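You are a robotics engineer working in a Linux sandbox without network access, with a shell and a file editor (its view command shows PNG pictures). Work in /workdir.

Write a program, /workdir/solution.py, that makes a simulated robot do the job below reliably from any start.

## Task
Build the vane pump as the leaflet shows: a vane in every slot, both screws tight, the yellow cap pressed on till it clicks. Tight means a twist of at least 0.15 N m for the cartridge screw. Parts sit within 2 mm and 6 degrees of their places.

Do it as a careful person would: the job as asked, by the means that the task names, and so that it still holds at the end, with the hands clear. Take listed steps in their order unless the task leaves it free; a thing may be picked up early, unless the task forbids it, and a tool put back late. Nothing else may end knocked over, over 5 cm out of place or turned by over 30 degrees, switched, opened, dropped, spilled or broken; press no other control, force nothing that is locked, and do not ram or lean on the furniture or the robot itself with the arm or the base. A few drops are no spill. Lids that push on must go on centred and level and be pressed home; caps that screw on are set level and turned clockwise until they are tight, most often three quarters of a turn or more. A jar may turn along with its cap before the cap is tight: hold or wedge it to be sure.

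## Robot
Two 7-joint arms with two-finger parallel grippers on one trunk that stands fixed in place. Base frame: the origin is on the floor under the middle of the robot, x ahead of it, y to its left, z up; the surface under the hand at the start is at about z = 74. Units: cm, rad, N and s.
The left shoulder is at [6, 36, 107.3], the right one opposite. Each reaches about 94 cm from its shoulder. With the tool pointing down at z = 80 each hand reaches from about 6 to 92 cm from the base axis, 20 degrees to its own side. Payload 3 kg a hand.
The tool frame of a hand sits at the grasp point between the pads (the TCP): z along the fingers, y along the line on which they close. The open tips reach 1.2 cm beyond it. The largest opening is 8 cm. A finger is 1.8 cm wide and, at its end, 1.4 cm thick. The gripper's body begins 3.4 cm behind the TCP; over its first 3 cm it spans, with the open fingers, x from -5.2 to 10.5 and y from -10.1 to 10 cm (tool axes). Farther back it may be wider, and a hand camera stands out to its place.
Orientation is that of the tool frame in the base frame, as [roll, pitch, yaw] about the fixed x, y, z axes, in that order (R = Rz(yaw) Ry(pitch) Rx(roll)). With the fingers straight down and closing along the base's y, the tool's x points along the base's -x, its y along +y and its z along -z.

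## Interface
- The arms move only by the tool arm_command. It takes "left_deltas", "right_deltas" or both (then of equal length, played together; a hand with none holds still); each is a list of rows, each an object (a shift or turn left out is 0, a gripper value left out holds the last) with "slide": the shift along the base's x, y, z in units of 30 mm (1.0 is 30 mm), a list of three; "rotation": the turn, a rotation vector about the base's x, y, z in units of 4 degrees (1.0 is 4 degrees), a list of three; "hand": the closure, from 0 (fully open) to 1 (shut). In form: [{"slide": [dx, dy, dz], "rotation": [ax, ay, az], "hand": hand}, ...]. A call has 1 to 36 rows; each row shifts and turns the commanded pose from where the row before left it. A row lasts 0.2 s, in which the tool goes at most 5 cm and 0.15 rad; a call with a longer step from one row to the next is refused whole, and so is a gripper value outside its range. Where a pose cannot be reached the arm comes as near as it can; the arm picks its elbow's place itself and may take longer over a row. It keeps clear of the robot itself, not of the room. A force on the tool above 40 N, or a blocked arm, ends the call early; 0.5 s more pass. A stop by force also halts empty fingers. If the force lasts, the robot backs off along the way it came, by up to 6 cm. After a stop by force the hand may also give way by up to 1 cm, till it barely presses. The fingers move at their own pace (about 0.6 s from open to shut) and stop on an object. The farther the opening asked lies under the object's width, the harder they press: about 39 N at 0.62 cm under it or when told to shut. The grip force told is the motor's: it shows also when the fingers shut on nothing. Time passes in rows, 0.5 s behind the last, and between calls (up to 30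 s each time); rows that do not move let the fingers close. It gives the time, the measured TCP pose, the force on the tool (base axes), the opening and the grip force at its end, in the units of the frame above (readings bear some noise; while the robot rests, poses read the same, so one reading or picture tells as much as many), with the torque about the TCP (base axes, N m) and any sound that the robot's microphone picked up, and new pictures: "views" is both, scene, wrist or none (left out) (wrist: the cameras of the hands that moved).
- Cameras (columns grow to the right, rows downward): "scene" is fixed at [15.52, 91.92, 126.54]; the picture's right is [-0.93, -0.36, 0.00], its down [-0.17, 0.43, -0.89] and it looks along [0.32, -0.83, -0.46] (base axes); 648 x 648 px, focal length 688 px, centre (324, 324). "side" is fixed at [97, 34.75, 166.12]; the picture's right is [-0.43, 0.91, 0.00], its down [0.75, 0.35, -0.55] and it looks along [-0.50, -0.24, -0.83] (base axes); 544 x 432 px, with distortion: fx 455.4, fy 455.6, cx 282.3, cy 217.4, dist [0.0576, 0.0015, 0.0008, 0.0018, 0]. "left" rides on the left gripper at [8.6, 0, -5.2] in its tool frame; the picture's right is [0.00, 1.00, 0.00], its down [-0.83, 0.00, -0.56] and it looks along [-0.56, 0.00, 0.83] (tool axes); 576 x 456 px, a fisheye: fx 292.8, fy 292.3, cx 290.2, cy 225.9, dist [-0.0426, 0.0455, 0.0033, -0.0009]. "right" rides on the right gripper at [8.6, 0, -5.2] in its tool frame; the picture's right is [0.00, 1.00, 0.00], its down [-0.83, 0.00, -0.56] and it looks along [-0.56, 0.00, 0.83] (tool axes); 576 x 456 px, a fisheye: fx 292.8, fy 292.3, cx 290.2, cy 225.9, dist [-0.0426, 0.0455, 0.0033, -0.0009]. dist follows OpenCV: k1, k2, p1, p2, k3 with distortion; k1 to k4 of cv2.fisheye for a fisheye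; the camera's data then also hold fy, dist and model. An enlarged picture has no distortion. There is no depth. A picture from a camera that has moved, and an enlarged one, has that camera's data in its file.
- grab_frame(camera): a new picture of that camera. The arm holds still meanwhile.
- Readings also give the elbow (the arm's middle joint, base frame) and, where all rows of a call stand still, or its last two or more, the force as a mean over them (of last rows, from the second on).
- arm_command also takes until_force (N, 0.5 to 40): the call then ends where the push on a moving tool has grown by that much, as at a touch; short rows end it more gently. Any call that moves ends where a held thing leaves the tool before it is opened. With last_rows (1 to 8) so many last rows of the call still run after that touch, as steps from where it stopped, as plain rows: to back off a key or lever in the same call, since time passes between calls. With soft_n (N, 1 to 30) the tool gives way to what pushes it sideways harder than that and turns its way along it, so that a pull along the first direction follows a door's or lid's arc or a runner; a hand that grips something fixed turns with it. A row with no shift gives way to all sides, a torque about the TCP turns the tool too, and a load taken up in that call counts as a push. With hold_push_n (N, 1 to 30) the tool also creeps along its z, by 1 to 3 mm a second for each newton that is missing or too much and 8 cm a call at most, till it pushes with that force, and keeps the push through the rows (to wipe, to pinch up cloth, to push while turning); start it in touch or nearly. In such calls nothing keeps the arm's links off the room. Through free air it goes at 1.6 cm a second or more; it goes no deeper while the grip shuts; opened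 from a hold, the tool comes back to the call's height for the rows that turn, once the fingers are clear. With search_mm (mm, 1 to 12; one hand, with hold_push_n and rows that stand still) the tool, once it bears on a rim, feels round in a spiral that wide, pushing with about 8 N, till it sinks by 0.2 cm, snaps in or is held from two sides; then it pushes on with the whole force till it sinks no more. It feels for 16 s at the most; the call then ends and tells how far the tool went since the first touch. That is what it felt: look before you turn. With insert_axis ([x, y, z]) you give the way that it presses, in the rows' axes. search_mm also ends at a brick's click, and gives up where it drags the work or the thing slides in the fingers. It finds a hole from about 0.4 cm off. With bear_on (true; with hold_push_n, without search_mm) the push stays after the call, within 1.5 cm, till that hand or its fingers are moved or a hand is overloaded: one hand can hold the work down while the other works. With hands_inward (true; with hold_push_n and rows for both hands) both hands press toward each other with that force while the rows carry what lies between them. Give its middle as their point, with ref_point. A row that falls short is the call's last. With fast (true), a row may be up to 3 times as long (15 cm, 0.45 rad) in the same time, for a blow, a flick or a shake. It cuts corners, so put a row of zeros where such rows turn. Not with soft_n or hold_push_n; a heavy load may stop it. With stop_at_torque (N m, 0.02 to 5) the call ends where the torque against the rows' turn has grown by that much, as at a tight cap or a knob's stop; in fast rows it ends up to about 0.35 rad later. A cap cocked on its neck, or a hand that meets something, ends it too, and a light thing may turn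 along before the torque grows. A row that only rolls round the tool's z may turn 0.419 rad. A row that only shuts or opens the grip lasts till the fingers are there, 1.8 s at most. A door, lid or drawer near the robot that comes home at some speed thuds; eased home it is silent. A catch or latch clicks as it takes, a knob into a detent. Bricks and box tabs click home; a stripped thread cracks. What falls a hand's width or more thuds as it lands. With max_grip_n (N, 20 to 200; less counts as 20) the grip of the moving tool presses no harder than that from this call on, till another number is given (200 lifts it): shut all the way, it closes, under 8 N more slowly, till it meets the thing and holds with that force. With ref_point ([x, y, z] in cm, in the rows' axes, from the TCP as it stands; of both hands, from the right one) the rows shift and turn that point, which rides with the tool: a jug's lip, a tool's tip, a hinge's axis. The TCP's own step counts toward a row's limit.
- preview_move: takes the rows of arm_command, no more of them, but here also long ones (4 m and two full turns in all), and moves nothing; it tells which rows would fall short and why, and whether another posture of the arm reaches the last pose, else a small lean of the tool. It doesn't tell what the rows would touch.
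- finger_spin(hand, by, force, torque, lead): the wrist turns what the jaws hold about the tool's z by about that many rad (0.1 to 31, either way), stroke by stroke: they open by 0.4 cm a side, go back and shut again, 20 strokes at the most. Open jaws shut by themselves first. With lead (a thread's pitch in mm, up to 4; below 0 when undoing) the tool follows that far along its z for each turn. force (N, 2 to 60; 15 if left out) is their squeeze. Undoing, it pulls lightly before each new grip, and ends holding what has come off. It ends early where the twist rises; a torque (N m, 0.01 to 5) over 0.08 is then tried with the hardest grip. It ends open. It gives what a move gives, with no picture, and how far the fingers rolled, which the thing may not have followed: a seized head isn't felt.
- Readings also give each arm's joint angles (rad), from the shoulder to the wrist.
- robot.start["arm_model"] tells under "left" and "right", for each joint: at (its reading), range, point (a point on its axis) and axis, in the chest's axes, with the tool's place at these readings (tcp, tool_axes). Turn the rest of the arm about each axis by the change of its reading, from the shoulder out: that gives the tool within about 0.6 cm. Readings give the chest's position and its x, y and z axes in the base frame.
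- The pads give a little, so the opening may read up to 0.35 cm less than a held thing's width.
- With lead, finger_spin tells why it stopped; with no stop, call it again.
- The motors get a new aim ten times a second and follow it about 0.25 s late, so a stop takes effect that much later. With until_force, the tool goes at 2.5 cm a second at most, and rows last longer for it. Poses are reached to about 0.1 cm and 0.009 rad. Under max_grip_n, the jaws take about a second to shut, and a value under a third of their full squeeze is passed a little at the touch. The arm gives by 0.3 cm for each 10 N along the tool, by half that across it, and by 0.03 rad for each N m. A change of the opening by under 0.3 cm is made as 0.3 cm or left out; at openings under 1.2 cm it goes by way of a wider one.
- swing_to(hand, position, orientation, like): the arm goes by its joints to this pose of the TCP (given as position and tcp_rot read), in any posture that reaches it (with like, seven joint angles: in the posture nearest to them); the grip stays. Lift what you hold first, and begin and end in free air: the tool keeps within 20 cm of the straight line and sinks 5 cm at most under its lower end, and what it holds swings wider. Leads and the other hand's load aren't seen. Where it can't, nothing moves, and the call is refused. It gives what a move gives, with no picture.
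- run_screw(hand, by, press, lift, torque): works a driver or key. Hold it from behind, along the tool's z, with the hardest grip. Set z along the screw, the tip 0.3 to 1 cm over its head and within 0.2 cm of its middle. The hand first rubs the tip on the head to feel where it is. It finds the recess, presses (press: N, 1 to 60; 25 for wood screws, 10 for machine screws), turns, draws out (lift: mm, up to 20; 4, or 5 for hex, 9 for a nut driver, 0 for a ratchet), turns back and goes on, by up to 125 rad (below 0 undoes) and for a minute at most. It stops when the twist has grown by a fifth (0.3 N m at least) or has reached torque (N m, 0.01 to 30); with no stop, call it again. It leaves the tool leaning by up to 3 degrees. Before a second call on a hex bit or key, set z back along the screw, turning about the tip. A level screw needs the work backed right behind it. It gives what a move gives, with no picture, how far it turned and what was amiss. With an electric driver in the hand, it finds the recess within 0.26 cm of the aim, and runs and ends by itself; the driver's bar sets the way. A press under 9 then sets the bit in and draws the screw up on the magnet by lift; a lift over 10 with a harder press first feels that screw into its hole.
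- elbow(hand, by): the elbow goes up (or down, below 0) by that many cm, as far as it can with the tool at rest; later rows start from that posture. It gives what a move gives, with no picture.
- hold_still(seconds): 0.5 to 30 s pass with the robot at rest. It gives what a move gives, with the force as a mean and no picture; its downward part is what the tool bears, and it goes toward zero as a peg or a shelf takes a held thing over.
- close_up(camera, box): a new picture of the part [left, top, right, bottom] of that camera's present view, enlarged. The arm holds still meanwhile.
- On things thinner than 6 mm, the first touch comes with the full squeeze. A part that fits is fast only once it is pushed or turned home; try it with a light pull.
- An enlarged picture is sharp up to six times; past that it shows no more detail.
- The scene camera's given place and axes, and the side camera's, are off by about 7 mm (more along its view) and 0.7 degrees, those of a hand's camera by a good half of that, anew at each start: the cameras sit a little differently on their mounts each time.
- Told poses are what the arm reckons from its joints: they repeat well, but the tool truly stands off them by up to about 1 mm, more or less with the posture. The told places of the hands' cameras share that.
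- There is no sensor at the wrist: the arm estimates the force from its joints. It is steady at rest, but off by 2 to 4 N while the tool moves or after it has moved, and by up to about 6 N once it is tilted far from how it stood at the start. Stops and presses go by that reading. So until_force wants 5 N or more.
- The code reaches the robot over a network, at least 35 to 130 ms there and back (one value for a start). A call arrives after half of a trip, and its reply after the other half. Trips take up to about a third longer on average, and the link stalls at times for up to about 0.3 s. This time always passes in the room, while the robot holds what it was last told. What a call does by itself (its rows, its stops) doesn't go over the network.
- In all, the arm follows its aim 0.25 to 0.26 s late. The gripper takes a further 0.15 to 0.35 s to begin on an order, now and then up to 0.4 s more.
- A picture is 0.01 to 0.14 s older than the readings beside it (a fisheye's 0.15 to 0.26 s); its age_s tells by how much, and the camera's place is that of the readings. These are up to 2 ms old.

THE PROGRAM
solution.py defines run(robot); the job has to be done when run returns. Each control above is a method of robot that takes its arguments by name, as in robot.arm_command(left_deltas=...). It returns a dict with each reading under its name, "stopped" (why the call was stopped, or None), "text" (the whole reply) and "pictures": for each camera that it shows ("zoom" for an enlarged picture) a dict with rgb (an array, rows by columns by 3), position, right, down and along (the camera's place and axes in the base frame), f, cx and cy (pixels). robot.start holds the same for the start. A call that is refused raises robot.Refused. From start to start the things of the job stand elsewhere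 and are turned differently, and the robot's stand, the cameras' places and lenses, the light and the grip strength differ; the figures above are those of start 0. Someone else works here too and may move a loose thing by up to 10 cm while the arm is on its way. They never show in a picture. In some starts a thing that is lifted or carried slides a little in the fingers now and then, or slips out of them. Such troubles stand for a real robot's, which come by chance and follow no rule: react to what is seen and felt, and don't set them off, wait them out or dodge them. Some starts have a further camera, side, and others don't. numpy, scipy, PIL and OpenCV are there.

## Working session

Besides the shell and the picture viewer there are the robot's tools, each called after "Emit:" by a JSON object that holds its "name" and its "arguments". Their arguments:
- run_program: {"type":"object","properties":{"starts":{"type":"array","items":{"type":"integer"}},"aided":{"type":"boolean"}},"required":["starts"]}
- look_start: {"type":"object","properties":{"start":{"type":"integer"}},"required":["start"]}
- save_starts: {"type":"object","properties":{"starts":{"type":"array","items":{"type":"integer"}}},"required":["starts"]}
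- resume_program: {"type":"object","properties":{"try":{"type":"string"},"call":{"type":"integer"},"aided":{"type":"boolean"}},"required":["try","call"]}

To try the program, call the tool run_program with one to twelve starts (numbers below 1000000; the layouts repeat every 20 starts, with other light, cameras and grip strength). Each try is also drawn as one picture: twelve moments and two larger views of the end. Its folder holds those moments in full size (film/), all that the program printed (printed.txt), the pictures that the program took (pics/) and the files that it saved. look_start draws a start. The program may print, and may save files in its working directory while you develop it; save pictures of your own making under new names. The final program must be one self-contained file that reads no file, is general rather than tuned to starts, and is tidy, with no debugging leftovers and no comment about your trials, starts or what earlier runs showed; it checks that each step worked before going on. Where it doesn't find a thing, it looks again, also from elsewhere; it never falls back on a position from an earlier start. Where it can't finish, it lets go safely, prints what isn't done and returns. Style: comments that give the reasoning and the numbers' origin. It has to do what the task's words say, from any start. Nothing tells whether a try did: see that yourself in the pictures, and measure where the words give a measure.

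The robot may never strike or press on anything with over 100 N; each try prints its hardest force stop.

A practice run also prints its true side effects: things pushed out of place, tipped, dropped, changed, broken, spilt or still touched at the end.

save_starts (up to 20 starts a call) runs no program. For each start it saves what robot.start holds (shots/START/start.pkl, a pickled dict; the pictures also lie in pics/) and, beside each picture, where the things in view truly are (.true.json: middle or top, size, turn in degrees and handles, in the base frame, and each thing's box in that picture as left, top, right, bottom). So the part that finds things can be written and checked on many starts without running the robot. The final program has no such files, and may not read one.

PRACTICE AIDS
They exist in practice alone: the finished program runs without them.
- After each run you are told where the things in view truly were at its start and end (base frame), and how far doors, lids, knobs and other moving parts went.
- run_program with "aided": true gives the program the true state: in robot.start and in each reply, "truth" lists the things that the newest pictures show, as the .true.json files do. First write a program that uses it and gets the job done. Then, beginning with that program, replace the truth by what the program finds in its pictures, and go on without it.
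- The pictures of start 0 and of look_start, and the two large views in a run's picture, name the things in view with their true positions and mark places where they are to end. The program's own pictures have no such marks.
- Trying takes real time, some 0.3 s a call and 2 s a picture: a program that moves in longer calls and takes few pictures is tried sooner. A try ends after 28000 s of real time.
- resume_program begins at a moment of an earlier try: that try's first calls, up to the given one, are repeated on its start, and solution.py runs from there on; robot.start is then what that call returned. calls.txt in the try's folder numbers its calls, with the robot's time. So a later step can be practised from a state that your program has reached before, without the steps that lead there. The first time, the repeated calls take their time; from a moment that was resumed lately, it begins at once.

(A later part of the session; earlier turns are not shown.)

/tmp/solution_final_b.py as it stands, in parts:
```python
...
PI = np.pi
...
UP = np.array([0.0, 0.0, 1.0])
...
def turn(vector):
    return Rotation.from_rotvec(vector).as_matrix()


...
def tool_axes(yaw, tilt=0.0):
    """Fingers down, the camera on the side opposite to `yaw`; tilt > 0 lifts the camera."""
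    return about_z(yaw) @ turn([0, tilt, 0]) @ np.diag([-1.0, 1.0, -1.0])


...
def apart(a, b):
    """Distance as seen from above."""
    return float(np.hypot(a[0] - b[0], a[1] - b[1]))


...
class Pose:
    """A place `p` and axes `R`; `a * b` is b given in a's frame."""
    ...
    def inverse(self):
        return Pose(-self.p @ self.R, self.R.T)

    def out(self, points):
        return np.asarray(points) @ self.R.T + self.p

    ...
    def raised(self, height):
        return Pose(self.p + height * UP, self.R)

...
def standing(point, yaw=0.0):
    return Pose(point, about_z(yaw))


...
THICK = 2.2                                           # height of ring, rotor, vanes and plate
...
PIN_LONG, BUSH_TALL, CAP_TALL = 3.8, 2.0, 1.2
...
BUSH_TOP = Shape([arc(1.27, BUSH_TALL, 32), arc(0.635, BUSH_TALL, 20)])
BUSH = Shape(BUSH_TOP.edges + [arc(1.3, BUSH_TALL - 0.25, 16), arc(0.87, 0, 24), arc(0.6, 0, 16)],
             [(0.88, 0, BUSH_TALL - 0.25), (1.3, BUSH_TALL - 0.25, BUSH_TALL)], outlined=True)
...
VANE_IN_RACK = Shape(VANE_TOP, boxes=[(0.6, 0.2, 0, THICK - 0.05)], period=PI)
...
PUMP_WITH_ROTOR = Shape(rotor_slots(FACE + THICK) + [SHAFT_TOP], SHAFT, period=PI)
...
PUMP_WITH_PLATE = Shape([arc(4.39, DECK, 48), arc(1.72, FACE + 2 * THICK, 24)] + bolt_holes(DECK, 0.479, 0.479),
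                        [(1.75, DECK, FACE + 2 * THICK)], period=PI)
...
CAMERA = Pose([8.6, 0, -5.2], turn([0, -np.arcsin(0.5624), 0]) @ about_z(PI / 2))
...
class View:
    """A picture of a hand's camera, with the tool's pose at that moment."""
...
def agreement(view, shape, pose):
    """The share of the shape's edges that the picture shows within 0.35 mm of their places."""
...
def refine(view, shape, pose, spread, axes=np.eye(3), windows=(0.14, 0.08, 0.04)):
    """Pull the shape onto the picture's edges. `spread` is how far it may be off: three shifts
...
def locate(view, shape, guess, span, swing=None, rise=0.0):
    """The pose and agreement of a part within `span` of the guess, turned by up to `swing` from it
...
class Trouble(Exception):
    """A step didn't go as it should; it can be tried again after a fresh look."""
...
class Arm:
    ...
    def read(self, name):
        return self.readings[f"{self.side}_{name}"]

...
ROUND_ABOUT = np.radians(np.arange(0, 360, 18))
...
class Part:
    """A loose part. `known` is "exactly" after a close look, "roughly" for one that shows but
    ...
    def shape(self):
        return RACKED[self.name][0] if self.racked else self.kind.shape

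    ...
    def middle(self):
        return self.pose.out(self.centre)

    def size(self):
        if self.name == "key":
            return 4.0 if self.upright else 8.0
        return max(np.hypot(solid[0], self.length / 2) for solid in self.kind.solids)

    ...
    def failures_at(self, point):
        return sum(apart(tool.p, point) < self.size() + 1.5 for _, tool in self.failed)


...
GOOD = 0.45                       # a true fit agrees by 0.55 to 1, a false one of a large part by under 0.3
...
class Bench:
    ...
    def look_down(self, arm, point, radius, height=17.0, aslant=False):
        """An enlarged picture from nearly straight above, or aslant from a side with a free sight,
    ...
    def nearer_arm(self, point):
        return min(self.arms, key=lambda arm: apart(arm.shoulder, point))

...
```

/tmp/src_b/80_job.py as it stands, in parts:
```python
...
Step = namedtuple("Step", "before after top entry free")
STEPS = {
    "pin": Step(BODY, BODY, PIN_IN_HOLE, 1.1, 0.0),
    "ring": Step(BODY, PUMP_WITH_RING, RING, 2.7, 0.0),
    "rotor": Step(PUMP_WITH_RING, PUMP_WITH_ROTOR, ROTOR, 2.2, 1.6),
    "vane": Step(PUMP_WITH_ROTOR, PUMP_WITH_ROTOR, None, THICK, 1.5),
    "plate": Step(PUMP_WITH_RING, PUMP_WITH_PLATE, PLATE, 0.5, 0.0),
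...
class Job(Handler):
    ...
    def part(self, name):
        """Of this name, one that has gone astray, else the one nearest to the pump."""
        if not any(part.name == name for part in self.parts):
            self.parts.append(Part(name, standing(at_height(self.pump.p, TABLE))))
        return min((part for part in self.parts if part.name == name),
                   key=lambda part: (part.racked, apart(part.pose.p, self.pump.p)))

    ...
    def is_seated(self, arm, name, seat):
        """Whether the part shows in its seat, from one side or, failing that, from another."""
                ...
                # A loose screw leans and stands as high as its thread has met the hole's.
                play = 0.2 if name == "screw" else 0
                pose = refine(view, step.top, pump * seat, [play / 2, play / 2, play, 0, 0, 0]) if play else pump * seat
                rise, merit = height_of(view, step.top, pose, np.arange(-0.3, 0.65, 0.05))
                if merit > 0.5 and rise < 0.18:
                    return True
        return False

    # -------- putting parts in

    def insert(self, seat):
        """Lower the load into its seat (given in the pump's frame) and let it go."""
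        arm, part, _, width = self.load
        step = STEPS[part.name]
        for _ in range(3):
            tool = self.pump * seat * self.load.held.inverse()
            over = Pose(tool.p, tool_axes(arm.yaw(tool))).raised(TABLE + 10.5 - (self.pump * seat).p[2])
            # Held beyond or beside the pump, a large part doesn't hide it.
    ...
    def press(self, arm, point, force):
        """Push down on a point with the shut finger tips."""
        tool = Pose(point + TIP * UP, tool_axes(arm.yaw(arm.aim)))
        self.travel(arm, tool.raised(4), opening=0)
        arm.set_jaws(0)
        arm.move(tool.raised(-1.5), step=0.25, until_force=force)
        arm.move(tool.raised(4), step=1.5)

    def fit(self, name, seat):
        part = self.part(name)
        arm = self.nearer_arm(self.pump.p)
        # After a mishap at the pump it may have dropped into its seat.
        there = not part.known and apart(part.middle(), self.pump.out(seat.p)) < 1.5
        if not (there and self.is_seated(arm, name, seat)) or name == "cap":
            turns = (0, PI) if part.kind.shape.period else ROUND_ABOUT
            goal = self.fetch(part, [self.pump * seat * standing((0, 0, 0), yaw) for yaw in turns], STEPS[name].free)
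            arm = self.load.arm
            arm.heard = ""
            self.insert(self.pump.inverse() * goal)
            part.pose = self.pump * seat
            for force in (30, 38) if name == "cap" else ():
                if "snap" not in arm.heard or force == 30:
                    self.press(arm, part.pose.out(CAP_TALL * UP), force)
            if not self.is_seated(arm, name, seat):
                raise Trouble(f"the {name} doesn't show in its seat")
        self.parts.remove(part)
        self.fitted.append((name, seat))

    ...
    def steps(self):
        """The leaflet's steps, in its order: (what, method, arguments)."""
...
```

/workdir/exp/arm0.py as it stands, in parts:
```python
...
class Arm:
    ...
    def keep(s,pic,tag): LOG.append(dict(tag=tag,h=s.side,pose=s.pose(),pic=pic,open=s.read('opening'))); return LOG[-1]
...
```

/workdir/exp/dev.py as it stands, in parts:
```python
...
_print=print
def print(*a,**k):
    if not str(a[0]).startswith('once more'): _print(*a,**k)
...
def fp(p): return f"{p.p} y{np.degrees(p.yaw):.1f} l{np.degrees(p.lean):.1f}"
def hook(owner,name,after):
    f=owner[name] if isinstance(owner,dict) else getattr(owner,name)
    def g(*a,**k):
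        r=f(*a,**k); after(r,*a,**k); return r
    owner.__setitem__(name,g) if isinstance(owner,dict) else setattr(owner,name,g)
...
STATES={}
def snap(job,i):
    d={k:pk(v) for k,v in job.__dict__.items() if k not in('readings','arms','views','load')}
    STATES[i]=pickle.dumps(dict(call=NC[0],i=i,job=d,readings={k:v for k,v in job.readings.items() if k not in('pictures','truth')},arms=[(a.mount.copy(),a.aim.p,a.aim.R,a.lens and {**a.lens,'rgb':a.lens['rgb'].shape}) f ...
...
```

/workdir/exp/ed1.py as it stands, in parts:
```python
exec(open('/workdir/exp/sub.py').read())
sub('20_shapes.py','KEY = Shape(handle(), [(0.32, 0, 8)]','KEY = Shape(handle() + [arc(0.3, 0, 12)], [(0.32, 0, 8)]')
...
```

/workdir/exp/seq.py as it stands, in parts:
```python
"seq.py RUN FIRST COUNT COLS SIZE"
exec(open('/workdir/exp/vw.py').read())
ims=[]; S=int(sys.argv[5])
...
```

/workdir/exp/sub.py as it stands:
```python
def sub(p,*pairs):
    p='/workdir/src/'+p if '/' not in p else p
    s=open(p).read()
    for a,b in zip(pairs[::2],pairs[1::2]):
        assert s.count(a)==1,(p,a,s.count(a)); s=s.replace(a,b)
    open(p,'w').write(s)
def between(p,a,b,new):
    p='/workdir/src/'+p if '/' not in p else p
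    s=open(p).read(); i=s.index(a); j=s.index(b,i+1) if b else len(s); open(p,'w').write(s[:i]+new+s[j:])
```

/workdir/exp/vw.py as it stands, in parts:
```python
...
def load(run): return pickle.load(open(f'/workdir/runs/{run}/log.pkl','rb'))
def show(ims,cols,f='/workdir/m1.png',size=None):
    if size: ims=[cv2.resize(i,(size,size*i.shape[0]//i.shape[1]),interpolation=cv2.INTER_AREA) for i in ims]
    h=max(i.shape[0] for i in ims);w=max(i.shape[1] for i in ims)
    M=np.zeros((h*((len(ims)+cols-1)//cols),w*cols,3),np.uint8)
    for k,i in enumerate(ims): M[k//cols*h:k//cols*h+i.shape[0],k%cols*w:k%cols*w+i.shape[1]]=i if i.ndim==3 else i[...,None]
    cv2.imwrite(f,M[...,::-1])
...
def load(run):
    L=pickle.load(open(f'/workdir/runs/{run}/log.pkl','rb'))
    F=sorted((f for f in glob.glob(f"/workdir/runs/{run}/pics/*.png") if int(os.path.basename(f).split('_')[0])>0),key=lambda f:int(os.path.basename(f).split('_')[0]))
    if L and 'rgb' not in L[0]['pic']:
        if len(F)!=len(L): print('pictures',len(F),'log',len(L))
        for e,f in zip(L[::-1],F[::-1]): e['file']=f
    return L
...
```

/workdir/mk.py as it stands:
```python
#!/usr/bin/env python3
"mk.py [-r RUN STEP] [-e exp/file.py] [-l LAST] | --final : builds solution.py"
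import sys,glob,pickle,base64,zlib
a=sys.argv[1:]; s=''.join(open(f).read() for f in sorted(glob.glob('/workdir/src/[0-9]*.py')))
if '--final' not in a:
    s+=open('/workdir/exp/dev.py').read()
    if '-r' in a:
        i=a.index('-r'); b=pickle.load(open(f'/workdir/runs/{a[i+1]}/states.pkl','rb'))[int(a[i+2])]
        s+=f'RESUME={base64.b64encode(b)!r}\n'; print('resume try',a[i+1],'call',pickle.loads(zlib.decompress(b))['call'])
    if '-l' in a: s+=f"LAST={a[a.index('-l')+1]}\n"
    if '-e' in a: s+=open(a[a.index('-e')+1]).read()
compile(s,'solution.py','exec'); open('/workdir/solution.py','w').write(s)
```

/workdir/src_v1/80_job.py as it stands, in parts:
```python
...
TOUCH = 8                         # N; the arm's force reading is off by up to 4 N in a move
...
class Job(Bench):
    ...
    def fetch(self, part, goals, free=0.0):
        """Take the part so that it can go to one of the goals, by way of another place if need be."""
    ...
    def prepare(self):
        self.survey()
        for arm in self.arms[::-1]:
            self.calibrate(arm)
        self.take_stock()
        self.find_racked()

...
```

View /workdir/m1.png

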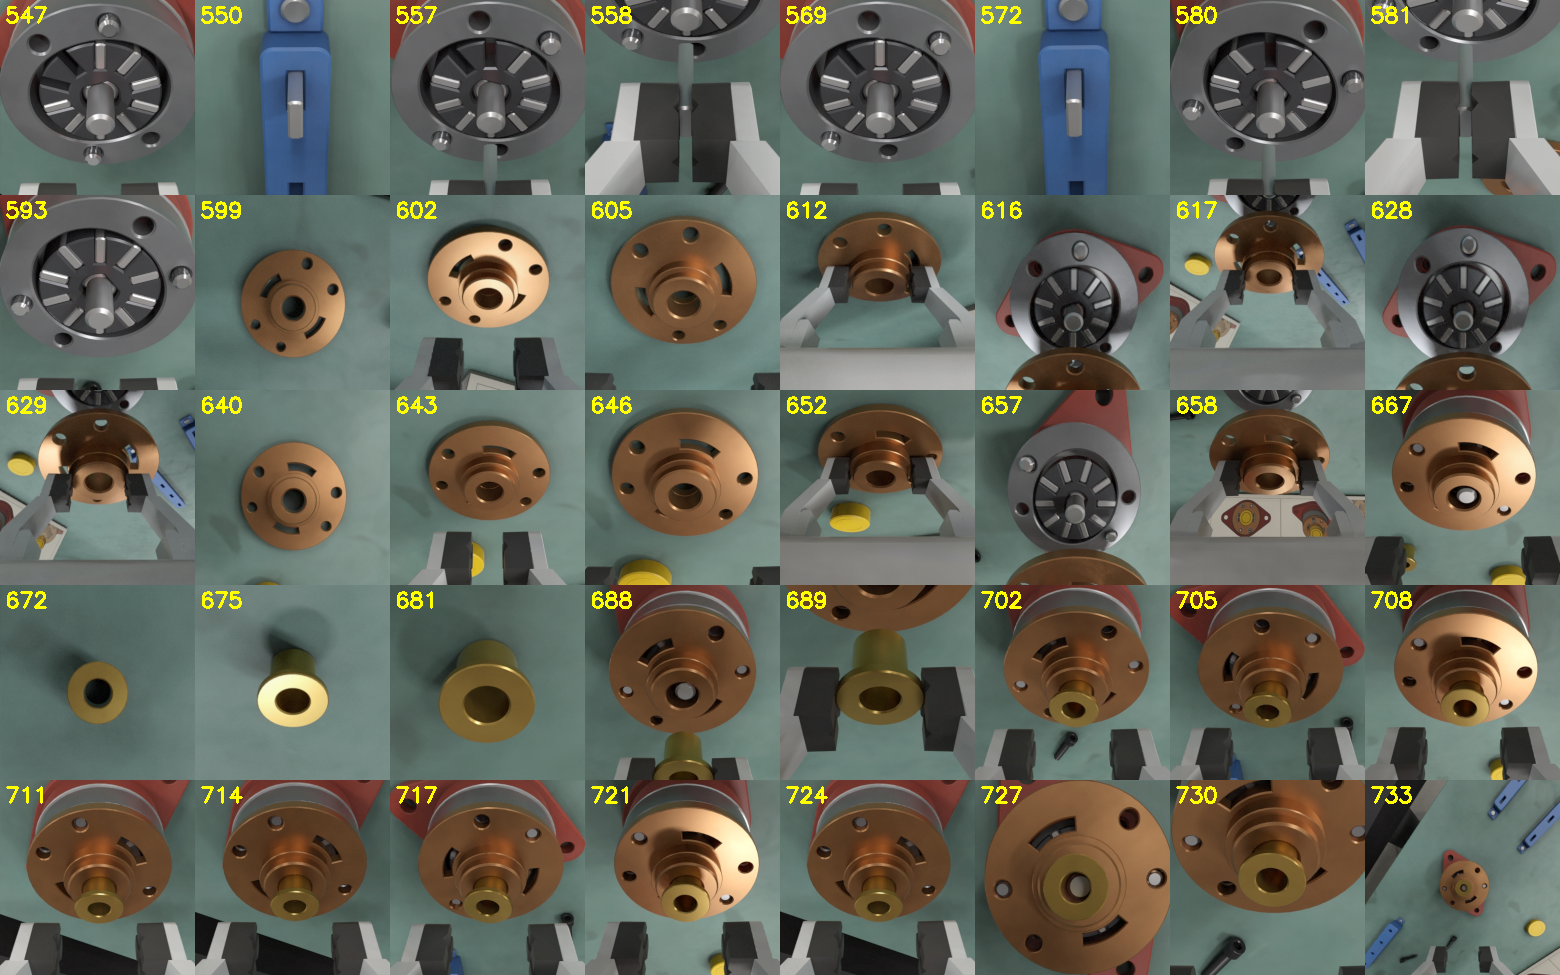

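```bash
cd /workdir && sed -n 680,704p runs/042_start123/calls.txt | tr '\n' ';'; python3 - <<'EOF'
exec(open('/workdir/exp/vw.py').read())
ims=[]
for n in (688,689,702,708,727,730):
    im=cv2.imread(f'/workdir/runs/042_start123/pics/{n}_zoom.png')[...,::-1]
    im=(255*(cv2.resize(im,(520,520),interpolation=cv2.INTER_AREA)/255.)**.7).astype(np.uint8); cv2.putText(im,str(n),(5,22),0,.7,(255,255,0),2); ims.append(im)
show(ims,3)
EOF
echo; for s in 46 47 50; do awk '/=== step 16/,/=== step 17/' runs/036_start$s/out.txt | tail -16 | cut -c1-230; done
```

```text
680 955.2 s arm_command;681 961.1 s arm_command;682 962.2 s hold_still;683 962.3 s close_up;684 965.0 s arm_command;685 969.6 s arm_command;686 970.3 s arm_command;687 972.1 s arm_command;688 973.2 s hold_still;689 973.3 s grab_frame;690 974.7 s arm_command;691 975.8 s hold_still;692 975.8 s grab_frame;693 978.6 s arm_command;694 979.7 s hold_still;695 979.7 s grab_frame;696 981.3 s arm_command;697 982.4 s hold_still;698 982.4 s grab_frame;699 984.0 s arm_command;700 987.4 s arm_command;701 988.9 s arm_command;702 990.6 s arm_command;703 991.7 s hold_still;704 991.8 s grab_frame;
[500]  locate#500 PUMP_WITH_PLATE [41.53  9.14 74.  ] y140.2 l0.0 d=[-0.02 -0.06  0.  ] q=0.64
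[501]  height#501 BUSH rise=0.10 q=0.86
[502]    l arm_ n3  t=730.9 p=[41.63  9.11 87.32] e=[ 0.06 -0.01  0.18] r=[-3  8  5] F=[-0.3, -2.9, 0.1] Tz=-0.02 o=2.5 g=39.1
[503]    l arm_ n5 {'until_force': 8} t=732.5 p=[41.58  9.08 85.21] e=[ 0.01 -0.04  0.17] r=[-3  8  4] F=[0.9, -1.1, -0.6] Tz=0.02 o=2.5 g=38.8
[504]    l arm_ n1  t=733.3 p=[41.63  9.12 84.99] e=[ 0.06  0.   -0.05] r=[ 2  0 -5] F=[1.5, -1.0, 0.2] Tz=0.09 o=2.5 g=39.0
[505]    l arm_ n1  t=734.1 p=[41.58  9.07 85.09] e=[ 0.01 -0.05  0.05] r=[ 1 -1  6] F=[0.7, 0.9, 0.4] Tz=0.04 o=2.5 g=38.9
[506]    l arm_ n1  t=734.9 p=[41.54  9.2  84.99] e=[-0.03  0.08 -0.05] r=[ 1 -1 -3] F=[1.2, 0.3, 0.4] Tz=0.06 o=2.5 g=38.5
[507]    l arm_ n1  t=735.7 p=[41.58  9.1  85.09] e=[ 0.01 -0.02  0.05] r=[ 1 -1 -3] F=[0.8, 0.1, -0.6] Tz=-0.01 o=2.5 g=38.9
[508]    l arm_ n7 {'until_force': 8} t=737.7 p=[41.55  9.07 83.33] e=[-0.02 -0.05  0.04] r=[ 1 -1 -3] F=[0.8, 0.0, 0.3] Tz=0.06 o=2.5 g=39.1
[509]    l arm_ n1  t=738.9 p=[41.55  9.08 83.33] e=[-0.02 -0.04  0.04] r=[ 2 -1  6] F=[1.2, -0.5, 0.7] Tz=0.07 o=3.09 g=0.1
[510]    l arm_ n5  t=740.5 p=[41.51  9.08 89.3 ] e=[-0.07 -0.03  0.01] r=[ 2 -1  6] F=[1.7, -0.8, -1.4] Tz=-0.04 o=3.09 g=0.1
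[511]    l arm_ n3  t=741.7 p=[40.28 10.06 87.54] e=[-0.09 -0.04  0.04] r=[2 2 6] F=[1.0, -1.8, 0.4] Tz=-0.06 o=3.09 g=0.1
[513]  locate#513 PUMP_WITH_PLATE [41.52  9.12 74.  ] y140.1 l0.2 d=[-0.   -0.02  0.  ] q=0.64
[513]  height#513 BUSH_TOP rise=0.10 q=0.74
[513]  seated bush True
[513] === step 17 screw sim 742.8 real 1577
[521]    r arm_ n1  t=708.5 p=[ 37.38 -30.8   76.52] e=[0.01 0.06 0.02] r=[-4  1 -2] F=[-0.3, 1.2, 0.5] Tz=0.02 o=2.52 g=22.2
[522]    r arm_ n4 {'until_force': 25} t=710.8 p=[ 37.3  -30.78  80.54] e=[-0.07  0.08  0.04] r=[-3  3  0] F=[-1.2, 0.9, -1.0] Tz=-0.24 o=2.52 g=22.6
[523]    r arm_ n16  t=715.0 p=[45.68 10.94 87.05] e=[-0.02  0.03  0.03] r=[5 1 1] F=[0.7, 0.4, -0.6] Tz=0.04 o=2.52 g=22.3
[525]  locate#525 PUMP_WITH_PLATE [45.04 10.15 73.9 ] y90.2 l0.1 d=[-0.06  0.08 -0.1 ] q=0.84
[526]  height#526 BUSH rise=0.05 q=0.91
[527]    r arm_ n3  t=717.8 p=[45.09 10.19 87.04] e=[0.04 0.02 0.02] r=[-7 -1  2] F=[0.0, 1.5, -0.7] Tz=-0.01 o=2.52 g=22.4
[528]    r arm_ n5 {'until_force': 8} t=719.4 p=[45.1  10.2  84.95] e=[0.05 0.03 0.03] r=[-7 -1  2] F=[-0.4, 0.3, 0.4] Tz=0.1 o=2.52 g=21.9
[529]    r arm_ n1  t=720.1 p=[45.02 10.15 84.91] e=[-0.03 -0.02 -0.01] r=[ 5 -1  1] F=[0.3, 0.0, 0.2] Tz=0.01 o=2.52 g=22.2
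[530]    r arm_ n7 {'until_force': 8} t=722.1 p=[45.04 10.15 83.24] e=[-0.01 -0.02 -0.03] r=[ 5 -1  1] F=[-0.3, -0.6, 1.4] Tz=-0.06 o=2.52 g=22.5
[531]    r arm_ n1  t=723.6 p=[45.04 10.15 83.24] e=[-0.01 -0.02 -0.03] r=[ 5 -1  1] F=[-0.5, -0.9, 1.5] Tz=-0.06 o=3.13 g=0.0
[532]    r arm_ n5  t=725.1 p=[44.99 10.16 89.29] e=[-0.07 -0.02  0.02] r=[ 7 -2  1] F=[0.8, 0.7, 0.0] Tz=-0.16 o=3.13 g=0.1
[533]    r arm_ n3  t=726.3 p=[44.09  8.89 87.48] e=[-0.06 -0.04 -0.02] r=[2 1 1] F=[-0.3, 0.2, 0.7] Tz=-0.04 o=3.13 g=0.1
[535]  locate#535 PUMP_WITH_PLATE [45.03 10.14 73.9 ] y90.3 l0.1 d=[-0.  -0.  -0.1] q=0.94
[535]  height#535 BUSH_TOP rise=0.05 q=0.99
[535]  seated bush True
[535] === step 17 screw sim 727.3 real 1593
[487]  locate#487 PUMP_WITH_PLATE [49.47 -2.43 74.01] y176.7 l0.2 d=[-0.04 -0.05  0.01] q=0.90
[488]  height#488 BUSH rise=0.15 q=0.96
[489]    r arm_ n3  t=730.1 p=[49.49 -2.49 87.12] e=[-0.01 -0.08  0.02] r=[2 3 1] F=[-0.5, 1.9, 0.1] Tz=-0.07 o=2.52 g=23.9
[490]    r arm_ n5 {'until_force': 8} t=731.7 p=[49.51 -2.48 85.  ] e=[ 0.01 -0.07  0.  ] r=[2 3 1] F=[-1.2, 2.6, 0.7] Tz=0.11 o=2.52 g=23.9
[491]    r arm_ n1  t=732.5 p=[49.43 -2.38 85.02] e=[-0.07  0.03  0.02] r=[-5 -1  3] F=[-0.7, 1.8, 1.0] Tz=-0.11 o=2.52 g=24.1
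[492]    r arm_ n1  t=733.3 p=[49.6  -2.45 84.96] e=[ 0.1  -0.04 -0.04] r=[2 3 1] F=[-0.9, 2.2, -0.4] Tz=0.0 o=2.52 g=23.9
[493]    r arm_ n1  t=734.1 p=[49.44 -2.41 85.09] e=[-0.06 -0.    0.09] r=[2 3 1] F=[-0.7, 1.3, -0.4] Tz=-0.11 o=2.52 g=24.9
[494]    r arm_ n1  t=734.9 p=[49.5  -2.33 84.98] e=[-0.    0.08 -0.02] r=[ 0 -9  3] F=[0.2, 1.1, 0.9] Tz=-0.03 o=2.52 g=23.9
[495]    r arm_ n7 {'until_force': 8} t=736.9 p=[49.51 -2.42 83.3 ] e=[ 0.01 -0.01 -0.05] r=[ 0 -9  1] F=[-1.2, 1.2, 2.1] Tz=0.05 o=2.52 g=23.9
[496]    r arm_ n1  t=738.1 p=[49.5  -2.42 83.3 ] e=[-0.   -0.01 -0.05] r=[ 0 -9  1] F=[-1.5, 1.2, 2.4] Tz=0.05 o=3.02 g=0.0
[497]    r arm_ n5  t=739.7 p=[49.54 -2.41 89.28] e=[ 0.04 -0.01 -0.07] r=[ 0 -9  1] F=[-1.1, 0.6, -0.3] Tz=-0.04 o=3.02 g=0.2
[498]    r arm_ n3  t=740.9 p=[48.21 -3.24 87.47] e=[-0.02 -0.01 -0.03] r=[-2 -9  1] F=[0.0, 1.9, 0.9] Tz=-0.03 o=3.02 g=0.1
[500]  locate#500 PUMP_WITH_PLATE [49.55 -2.38 73.95] y176.8 l0.1 d=[ 0.06  0.04 -0.05] q=0.95
[500]  height#500 BUSH_TOP rise=0.05 q=1.00
[500]  seated bush True
[500] === step 17 screw sim 742.0 real 1648
```

View /workdir/m1.png

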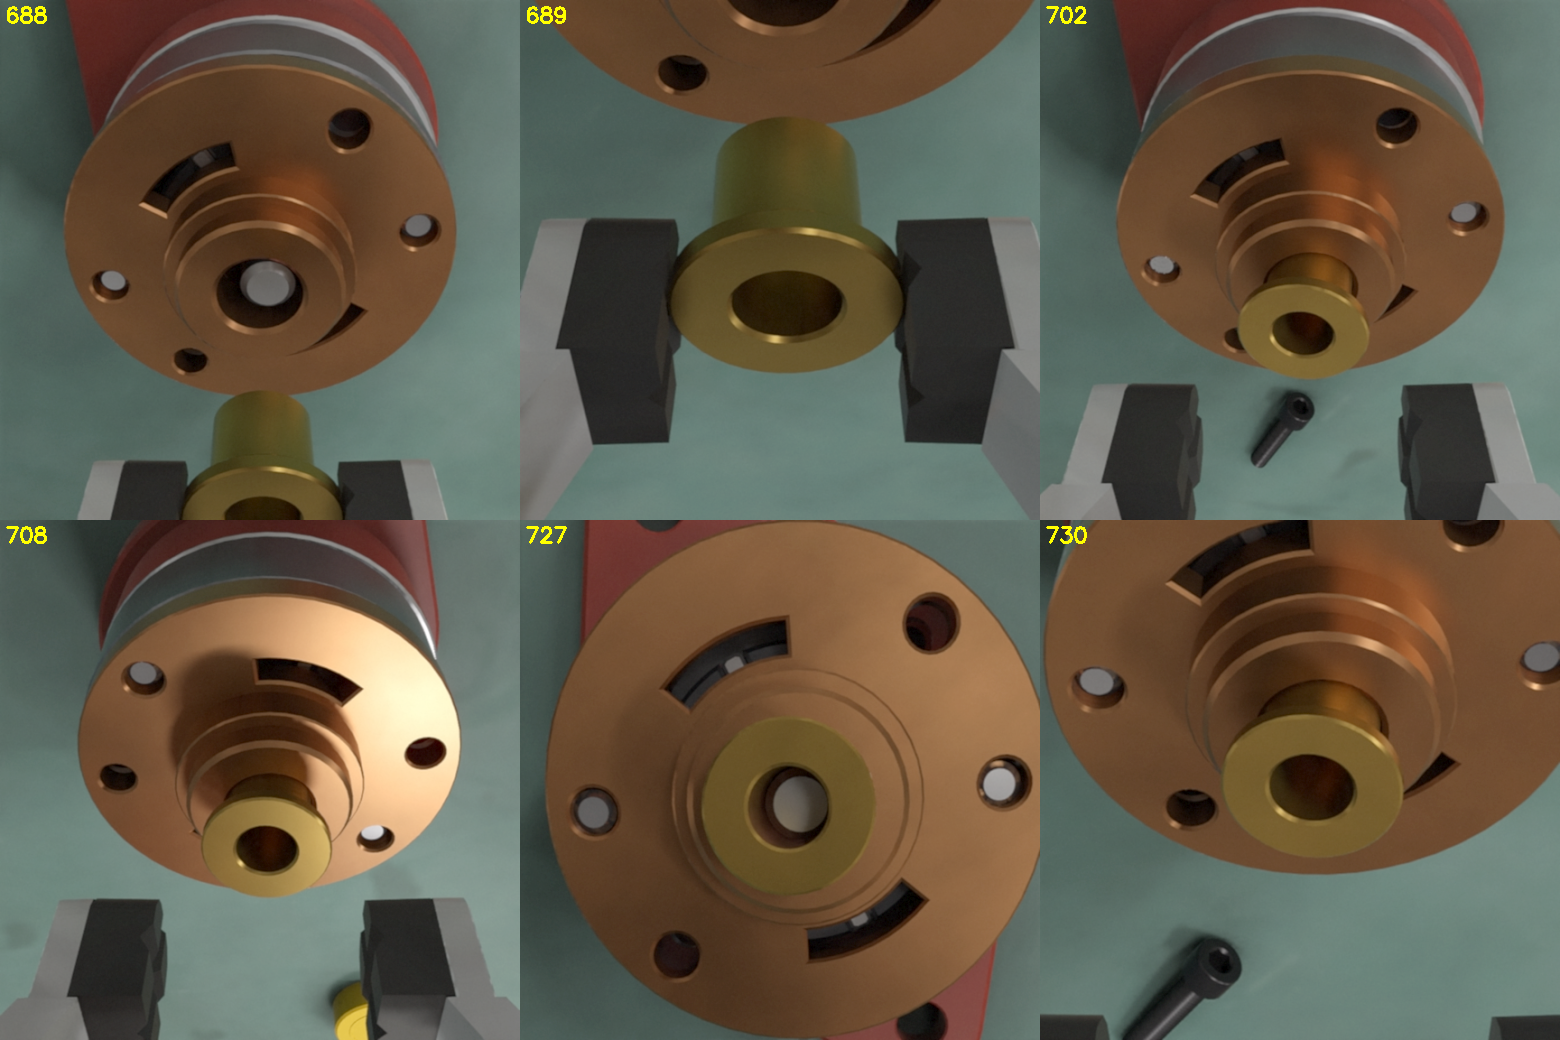

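```bash
cd /workdir && python3 - <<'EOF'
import glob,os
C=[l.split() for l in open('runs/042_start123/calls.txt')]
C=[c for c in C if c[0].isdigit()]
P=sorted(int(os.path.basename(f).split('_')[0]) for f in glob.glob('runs/042_start123/pics/*.png'))
P=[p for p in P if p>0]
shots=[c for c in C if c[3] in('close_up','grab_frame')]
print(len(P),len(shots))
m={int(c[0]):p for c,p in zip(shots,P)}
for c in C:
    n=int(c[0])
    if 560<=n<=665: print(n,c[1],c[3][:4],m.get(n,''),end=' | ')
EOF
```

```text
611 611
560 771.7 hold  | 561 771.8 clos 612 | 562 774.0 arm_  | 563 777.4 arm_  | 564 778.5 hold  | 565 778.5 clos 616 | 566 778.7 clos 617 | 567 780.3 arm_  | 568 782.1 arm_  | 569 783.6 arm_  | 570 785.1 arm_  | 571 785.9 arm_  | 572 792.7 arm_  | 573 794.1 arm_  | 574 795.5 arm_  | 575 796.5 hold  | 576 796.6 clos 628 | 577 796.8 clos 629 | 578 797.8 arm_  | 579 799.5 arm_  | 580 801.7 arm_  | 581 803.5 arm_  | 582 804.7 arm_  | 583 806.2 arm_  | 584 808.2 arm_  | 585 813.8 arm_  | 586 818.4 arm_  | 587 819.5 hold  | 588 819.5 clos 640 | 589 821.6 arm_  | 590 822.7 hold  | 591 822.8 clos 643 | 592 824.5 arm_  | 593 825.6 hold  | 594 825.6 clos 646 | 595 826.5 arm_  | 596 828.5 arm_  | 597 829.3 arm_  | 598 831.0 arm_  | 599 832.0 hold  | 600 832.1 clos 652 | 601 834.5 arm_  | 602 836.3 arm_  | 603 837.4 hold  | 604 837.4 clos 657 | 605 837.6 clos 658 | 606 839.2 arm_  | 607 841.4 arm_  | 608 842.1 arm_  | 609 843.7 arm_  | 610 844.9 arm_  | 611 846.5 arm_  | 612 847.7 arm_  | 613 848.7 hold  | 614 848.8 clos 667 | 615 850.9 arm_  | 616 855.0 arm_  | 617 860.2 arm_  | 618 861.2 hold  | 619 861.3 clos 672 | 620 863.7 arm_  | 621 864.8 hold  | 622 864.9 clos 675 | 623 867.2 arm_  | 624 871.9 arm_  | 625 878.0 arm_  | 626 879.1 hold  | 627 879.2 clos 681 | 628 880.0 arm_  |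 629 882.0 arm_  | 630 883.2 arm_  | 631 885.4 arm_  | 632 887.5 arm_  | 633 888.6 hold  | 634 888.6 clos 688 | 635 888.8 clos 689 | 636 890.2 arm_  | 637 891.8 arm_  | 638 892.6 arm_  | 639 893.3 arm_  | 640 894.1 arm_  | 641 894.9 arm_  | 642 896.7 arm_  | 643 898.1 arm_  | 644 899.7 arm_  | 645 901.2 arm_  | 646 902.4 arm_  | 647 903.5 hold  | 648 903.6 clos 702 | 649 905.7 arm_  | 650 906.8 hold  | 651 906.9 clos 705 | 652 910.4 arm_  | 653 911.5 hold  | 654 911.5 clos 708 | 655 916.5 arm_  | 656 917.5 hold  | 657 917.6 clos 711 | 658 919.0 arm_  | 659 920.0 hold  | 660 920.1 clos 714 | 661 922.8 arm_  | 662 923.9 hold  | 663 924.0 clos 717 | 664 927.5 arm_  | 665 928.6 hold  | 
```

```bash
cd /workdir && python3 - <<'EOF'
exec(open('exp/sub.py').read())
sub('src/80_job.py','''    "vane": Step(PUMP_WITH_ROTOR, PUMP_WITH_ROTOR, None, THICK, 1.5),''','''    "vane": Step(PUMP_WITH_ROTOR, PUMP_WITH_ROTOR, VANE_IN_RACK, THICK, 1.5),''',
'''    # -------- putting parts in
''','''    def find_lodged(self, part, seat):
        """A part that has stuck on its way in stands over its seat, and may lean a little.
        A look from above tells its place, and one aslant then tells its height."""
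        step, goal, fits = STEPS[part.name], self.pump * seat, []
        arm, point = self.nearer_arm(goal.p), goal.out((part.length + step.entry / 2) * UP)
        above, aslant = (self.look_down(arm, point, part.size() + 2, 14, slanted) for slanted in (False, True))
        for rise in np.arange(0.3, step.entry + 0.4, 0.15):
            pose, merit = locate(above, step.top, goal.raised(rise), 0.5, 0.1)
            leaning = refine(aslant, step.top, pose, [0.05, 0.05, 0, 0.05, 0.05, 0])
            top = part.length * UP
            fits.append((min(merit, agreement(aslant, step.top, leaning)) - apart(leaning.out(top), pose.p), pose))
        merit, pose = max(fits, key=lambda fit: fit[0])
        if merit > GOOD:
            part.pose, part.racked, part.known = pose, False, "roughly"

    # -------- putting parts in
''',
'''        # After a mishap at the pump it may have dropped into its seat.
        there = not part.known and apart(part.middle(), self.pump.out(seat.p)) < 1.5
        if not (there and self.is_seated(arm, name, seat)) or name == "cap":
            turns''','''        # After a mishap at the pump it may have dropped into its seat, or have stuck on the way.
        there = not part.known and apart(part.middle(), self.pump.out(seat.p)) < 1.5
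        if not (there and self.is_seated(arm, name, seat)):
            if there and part.failures_at(part.middle()) < 3:
                self.find_lodged(part, seat)
            turns''',
'''            part.pose = self.pump * seat
            for force in (30, 38) if name == "cap" else ():
                if "snap" not in arm.heard or force == 30:
                    self.press(arm, part.pose.out(CAP_TALL * UP), force)
            if not self.is_seated(arm, name, seat):
                raise Trouble(f"the {name} doesn't show in its seat")
''','''        part.pose = self.pump * seat
        for force in (30, 38) if name == "cap" else ():
            if "snap" not in arm.heard or force == 30:
                self.press(arm, part.pose.out(CAP_TALL * UP), force)
        if not self.is_seated(arm, name, seat):
            raise Trouble(f"the {name} doesn't show in its seat")
''')
EOF
cat > exp/l1.py <<'EOF'
exec(open('/workdir/exp/vw.py').read())
import json
def JV(run,n,opening=8):
    f=glob.glob(f'/workdir/runs/{run}/pics/{n}_*.png')[0]; j=json.load(open(f[:-3]+'json')); j['rgb']=cv2.imread(f)[...,::-1].copy()
    R=Rotation.from_matrix(np.array([j['right'],j['down'],j['along']]).T).as_matrix()
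    return View(j,Pose(j['position'],R)*CAMERA.inverse(),np.zeros(6),opening)
if __name__=='__main__':
    true=standing((38.15,1.6,74),np.radians(-20)); vs=[]
    for n in (727,730):
        v=JV('042_start123',n); p,q=locate(v,PUMP_WITH_PLATE,true,1.2,.1,.5); print(n,p.p,q); v.tool=Pose(v.tool.p-(p.out(7*UP)-true.out(7*UP)),v.tool.R); vs.append(v)
    above,aslant=vs; goal=true*standing(6.25*UP); top=2*UP
    for rise in np.arange(0.3,2.15,.15):
        pose,merit=locate(above,BUSH_TOP,goal.raised(rise),.5,.1); l=refine(aslant,BUSH_TOP,pose,[.05,.05,0,.05,.05,0])
        p2,m2=locate(above,BUSH,goal.raised(rise),2.2); p3,m3=locate(aslant,BUSH,p2,.5,.05)
        print('%.2f'%rise,pose.p-goal.p,'%.2f %.2f d=%.2f lean %.2f'%(merit,agreement(aslant,BUSH_TOP,l),apart(l.out(top),pose.p),l.lean),'| %.2f %.2f %.2f'%(m2,m3,apart(p2.p,p3.p)))
EOF
timeout 300 python3 exp/l1.py
```

```text
727 [37.977  1.259 73.388] 0.6915229558944702
730 [38.162  1.341 73.607] 0.7297900319099426
0.30 [-0.113 -0.102  0.3  ] 0.42 0.28 d=0.05 lean 0.02 | 0.48 0.46 0.65
0.45 [-0.151 -0.099  0.45 ] 0.52 0.22 d=0.08 lean 0.12 | 0.57 0.51 0.53
0.60 [-0.148 -0.101  0.6  ] 0.57 0.28 d=0.11 lean 0.06 | 0.61 0.53 0.37
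0.75 [-0.165 -0.094  0.75 ] 0.67 0.30 d=0.03 lean 0.03 | 0.64 0.54 0.25
0.90 [-0.173 -0.084  0.9  ] 0.70 0.65 d=0.15 lean 0.12 | 0.68 0.49 0.13
1.05 [-0.169 -0.131  1.05 ] 0.83 0.84 d=0.04 lean 0.11 | 0.81 0.47 0.06
1.20 [-0.172 -0.115  1.2  ] 0.87 0.77 d=0.09 lean 0.11 | 0.78 0.44 0.12
1.35 [-0.184 -0.087  1.35 ] 0.75 0.74 d=0.19 lean 0.10 | 0.76 0.42 0.22
1.50 [-0.203 -0.08   1.5  ] 0.66 0.34 d=0.15 lean 0.15 | 0.65 0.48 0.39
1.65 [-0.213 -0.073  1.65 ] 0.58 0.22 d=0.19 lean 0.06 | 0.55 0.42 0.43
1.80 [-0.277 -0.095  1.8  ] 0.54 0.25 d=0.09 lean 0.05 | 0.49 0.40 0.60
1.95 [-0.294 -0.073  1.95 ] 0.55 0.23 d=0.03 lean 0.06 | 0.46 0.39 0.71
2.10 [-0.22  -0.128  2.1  ] 0.48 0.13 d=0.04 lean 0.02 | 0.50 0.23 0.31
```

```bash
cd /workdir && python3 - <<'EOF'
exec(open('exp/sub.py').read())
s=open('src/80_job.py').read()
a=s.index('    def find_lodged'); b=s.index('    # -------- putting parts in')
s=s[:a]+'''    def find_lodged(self, arm, part, seat):
        """The pose of a part that has stuck on its way in, or None. It stands over its seat and may lean
        a little. A look from above tells its place, and one aslant then tells its height."""
        step, goal, top, fits = STEPS[part.name], self.pump * seat, part.length * UP, []
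        point = goal.out(top) + step.entry / 2 * UP
        above, aslant = (self.look_down(arm, point, part.size() + 2, 14, slanted) for slanted in (False, True))
        for rise in np.arange(0.3, step.entry + 0.4, 0.15):
            pose, merit = locate(above, step.top, goal.raised(rise), 0.5, 0.1)
            leaning = refine(aslant, step.top, pose, [0.05, 0.05, 0, 0.05, 0.05, 0])
            fits.append((min(merit, agreement(aslant, step.top, leaning)) - apart(leaning.out(top), pose.p), pose))
        merit, pose = max(fits, key=lambda fit: fit[0])
        return pose if merit > GOOD else None

'''+s[b:]
a=s.index('    def fit(self, name, seat)'); b=s.index('        part.pose = self.pump * seat\n        for force')
s=s[:a]+'''    def got_home(self, arm, part, seat):
        """After a mishap at the pump, a part may have dropped into its seat or have stuck on the way.
        A small one is then pushed on; one that stays stuck is noted, to be taken out again."""
        for may_push in (part.size() < 2, False):
            if self.is_seated(arm, part.name, seat):
                return True
            pose = part.failures_at(part.middle()) < 3 and self.find_lodged(arm, part, seat)
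            if not (pose and may_push):
                break
            self.press(arm, (self.pump * seat).out(part.length * UP), 2 * TOUCH)
        if pose:
            part.pose, part.racked, part.known = pose, False, "roughly"
        return False

    def fit(self, name, seat):
        part = self.part(name)
        arm = self.nearer_arm(self.pump.p)
        there = not part.known and apart(part.middle(), self.pump.out(seat.p)) < 1.5
        if not (there and self.got_home(arm, part, seat)):
            turns = (0, PI) if part.kind.shape.period else ROUND_ABOUT
            goal = self.fetch(part, [self.pump * seat * standing((0, 0, 0), yaw) for yaw in turns], STEPS[name].free)
            arm = self.load.arm
            arm.heard = ""
            self.insert(self.pump.inverse() * goal)
'''+s[b:]
open('src/80_job.py','w').write(s)
EOF
cat > exp/fake.py <<'EOF'
"replays prepare() offline on a final run's pictures, and writes a state for a later call"
__name__='x'
exec(open('/workdir/exp/l1.py').read()); exec(open('/workdir/exp/dev.py').read()); os.chdir('/tmp')
run='042_start123'
P=[n for n in sorted(int(os.path.basename(f).split('_')[0]) for f in glob.glob(f'/workdir/runs/{run}/pics/*.png')) if n>0]
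class Fake:
    class Refused(Exception): pass
    def __init__(s):
        s.pose={h:Pose([45,y,102],tool_axes(0)) for h,y in(('left',35),('right',1))}; s.start=s.rd(); s.k=0; s.last='left'
    def rd(s):
        r={'stopped':None,'text':'','time_s':0}
        for h,p in s.pose.items(): r.update({h+'_position':p.p,h+'_tcp_rot':Rotation.from_matrix(p.R).as_euler('xyz'),h+'_opening':8,h+'_joint angles':J[h],h+'_ft_force':[0]*3,h+'_ft_torque':[0]*3,h+'_gripper_force':0})
        return r
    def arm_command(s,left_deltas=(),right_deltas=(),**k):
        for h,rows in(('left',left_deltas),('right',right_deltas)):
            for r in rows: p=s.pose[h]; s.pose[h]=Pose(p.p+3*np.array(r.get('slide',[0]*3)),turn(np.radians(4*np.array(r.get('rotation',[0]*3))))@p.R)
        return s.rd()
    def hold_still(s,**k): return s.rd()
    def shot(s,camera,name):
        v=JV(run,P[s.k]); s.k+=1; keep=s.pose[camera]; s.pose[camera]=v.tool; r=s.rd(); s.pose[camera]=keep
        if apart(keep.p,v.tool.p)>1: _print('off',P[s.k-1],keep.p,v.tool.p)
        return dict(r,pictures={name:v.lens})
    def grab_frame(s,camera): return s.shot(camera,camera)
    def close_up(s,camera,box): return s.shot(camera,'zoom')
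J={'left':[-0.052,-0.421,0.068,2.688,0.037,0.874,-0.012],'right':[0.625,0.08,0.099,2.04,-0.009,1.019,0.728]}
job=Job(Fake()); job.prepare(); _print(fp(job.pump),[a.mount for a in job.arms],[p.name for p in job.parts])
S=job.steps(); job.fitted=[st[2] for st in S[1:16]]
job.parts=[p for p in job.parts if p.name in('screw','cap','key')]+[Part('bush',job.pump*S[16][2][1])]
NC[0]=657; snap(job,16); pickle.dump({16:zlib.compress(STATES[16])},open(f'/workdir/runs/{run}/states.pkl','wb'))
EOF
timeout 500 python3 exp/fake.py; grep mount /tmp/out.txt; rm /tmp/out.txt
cat > exp/aim.py <<'EOF'
hook(Job,'find_lodged',lambda r,j,a,p,s: out(' lodged',p.name,r and fp((j.pump*s).inverse()*r)))
_restore=restore
def restore(robot,blob):
    job,i=_restore(robot,blob)
    for a in job.arms: a.aim=a.pose()
    return job,i
EOF
./mk.py -r 042_start123 16 -e exp/aim.py -l 17
```

```text
Traceback (most recent call last):
  File "/workdir/exp/fake.py", line 26, in <module>
    job=Job(Fake()); job.prepare(); _print(fp(job.pump),[a.mount for a in job.arms],[p.name for p in job.parts])
                     ~~~~~~~~~~~^^
  File "/workdir/src/70_bench.py", line 229, in prepare
    views = self.survey(wider=False)
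  File "/workdir/src/70_bench.py", line 123, in survey
    views.append(arm.look_round())
                 ~~~~~~~~~~~~~~^^
  File "/workdir/src/50_arm.py", line 149, in look_round
    self.lens = self.call("grab_frame", camera=self.side)["pictures"][self.side]
                ~~~~~~~~~^^^^^^^^^^^^^^^^^^^^^^^^^^^^^^^^
  File "<string>", line 25, in g
  File "/workdir/src/50_arm.py", line 91, in call
    reply = getattr(self.robot, control)(**arguments)
  File "/workdir/exp/fake.py", line 23, in grab_frame
    def grab_frame(s,camera): return s.shot(camera,camera)
                                     ~~~~~~^^^^^^^^^^^^^^^
  File "/workdir/exp/fake.py", line 20, in shot
    v=JV(run,P[s.k]); s.k+=1; keep=s.pose[camera]; s.pose[camera]=v.tool; r=s.rd(); s.pose[camera]=keep
  File "<string>", line 4, in JV
IndexError: list index out of range
Traceback (most recent call last):
  File "/workdir/./mk.py", line 8, in <module>
    i=a.index('-r'); b=pickle.load(open(f'/workdir/runs/{a[i+1]}/states.pkl','rb'))[int(a[i+2])]
                                   ~~~~^^^^^^^^^^^^^^^^^^^^^^^^^^^^^^^^^^^^^^^^^^^
FileNotFoundError: [Errno 2] No such file or directory: '/workdir/runs/042_start123/states.pkl'
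```

```bash
cd /workdir && sed -i 's/pics\/{n}_/pics\/{n:03d}_/' exp/l1.py && timeout 500 python3 exp/fake.py; grep mount /tmp/out.txt; rm /tmp/out.txt; ./mk.py -r 042_start123 16 -e exp/aim.py -l 17
```

```text
[38.05  1.6  74.  ] y159.5 l0.0 [array([ 0.45,  0.13, -0.47,  0.  , -0.  ,  0.01]), array([-0.16,  0.05, -0.09, -0.  ,  0.  , -0.  ])] ['key', 'plate', 'ring', 'rotor', 'cap', 'bush', 'screw', 'screw', 'pin', 'pin', 'vane', 'vane', 'vane', 'vane', 'vane', 'vane', 'vane', 'vane', 'vane', 'vane']
[0]  mount [-0.16  0.05 -0.09] [-3.  1. -2.] [38.3   1.48 74.  ] y159.8 l0.0 0.013
[0]  mount [ 0.45  0.13 -0.47] [ 2. -4.  8.] [38.05  1.6  74.  ] y159.5 l0.0 0.012
resume try 042_start123 call 657
```

Emit:
{"name": "resume_program", "arguments": {"try": "042_start123", "call": 657}}

```text
start 123: the program ran to its end; ended at 956 s after 28 calls; force stops 1, the hardest at 40 N; side effects: none; picture: runs/043_start123/film.png
truly, at the start (base frame, cm): vane pump body middle [38.1, 1.6, 77.9], turned -20.0 degrees; locating pin middle [32.0, -18.4, 76.5], turned -90.0 degrees; locating pin middle [32.0, -22.8, 76.5], turned -90.0 degrees; cam ring middle [58.5, -33.7, 75.1], turned -153.0 degrees; slotted rotor middle [54.0, 15.0, 75.1], turned -4.0 degrees; vane middle [33.0, 17.6, 75.6], turned -90.0 degrees; vane middle [33.0, 21.8, 75.6], turned -90.0 degrees; vane middle [33.0, 26.0, 75.6], turned -90.0 degrees; vane middle [33.0, 30.2, 75.6], turned -90.0 degrees; vane middle [33.0, 34.4, 75.6], turned -90.0 degrees; vane middle [42.0, 17.6, 75.6], turned -90.0 degrees; vane middle [42.0, 21.8, 75.6], turned -90.0 degrees; vane middle [42.0, 26.0, 75.6], turned -90.0 degrees; vane middle [42.0, 30.2, 75.6], turned -90.0 degrees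; vane middle [42.0, 34.4, 75.6], turned -90.0 degrees; pressure plate middle [56.1, -15.6, 75.1], turned -110.0 degrees
truly, at the end (base frame, cm): vane pump body middle [38.2, 1.6, 77.9], turned -20.0 degrees; locating pin middle [35.7, -1.0, 78.5], turned -76.0 degrees; locating pin middle [40.6, 4.1, 78.5], turned -76.0 degrees; cam ring middle [38.1, 1.5, 78.7], turned -20.0 degrees; slotted rotor middle [38.2, 1.6, 78.7], turned -21.0 degrees; vane middle [36.2, 1.0, 78.7], turned 16.0 degrees; vane middle [38.1, -0.5, 78.7], turned -93.0 degrees; vane middle [40.1, 0.8, 78.7], turned -21.0 degrees; vane middle [39.5, 3.2, 78.7], turned -129.0 degrees; vane middle [37.1, 3.3, 78.7], turned -58.0 degrees; vane middle [36.2, 2.3, 78.7], turned -20.0 degrees; vane middle [36.9, -0.1, 78.7], turned -128.0 degrees; vane middle [39.3, -0.2, 78.7], turned -57.0 degrees; vane middle [40.2, 2.1, 78.7], turned -165.0 degrees; vane middle [38.3, 3.7, 78.7], turned -93.0 degrees; pressure plate middle [38.1, 1.6, 80.9], turned -20.0 degrees
```

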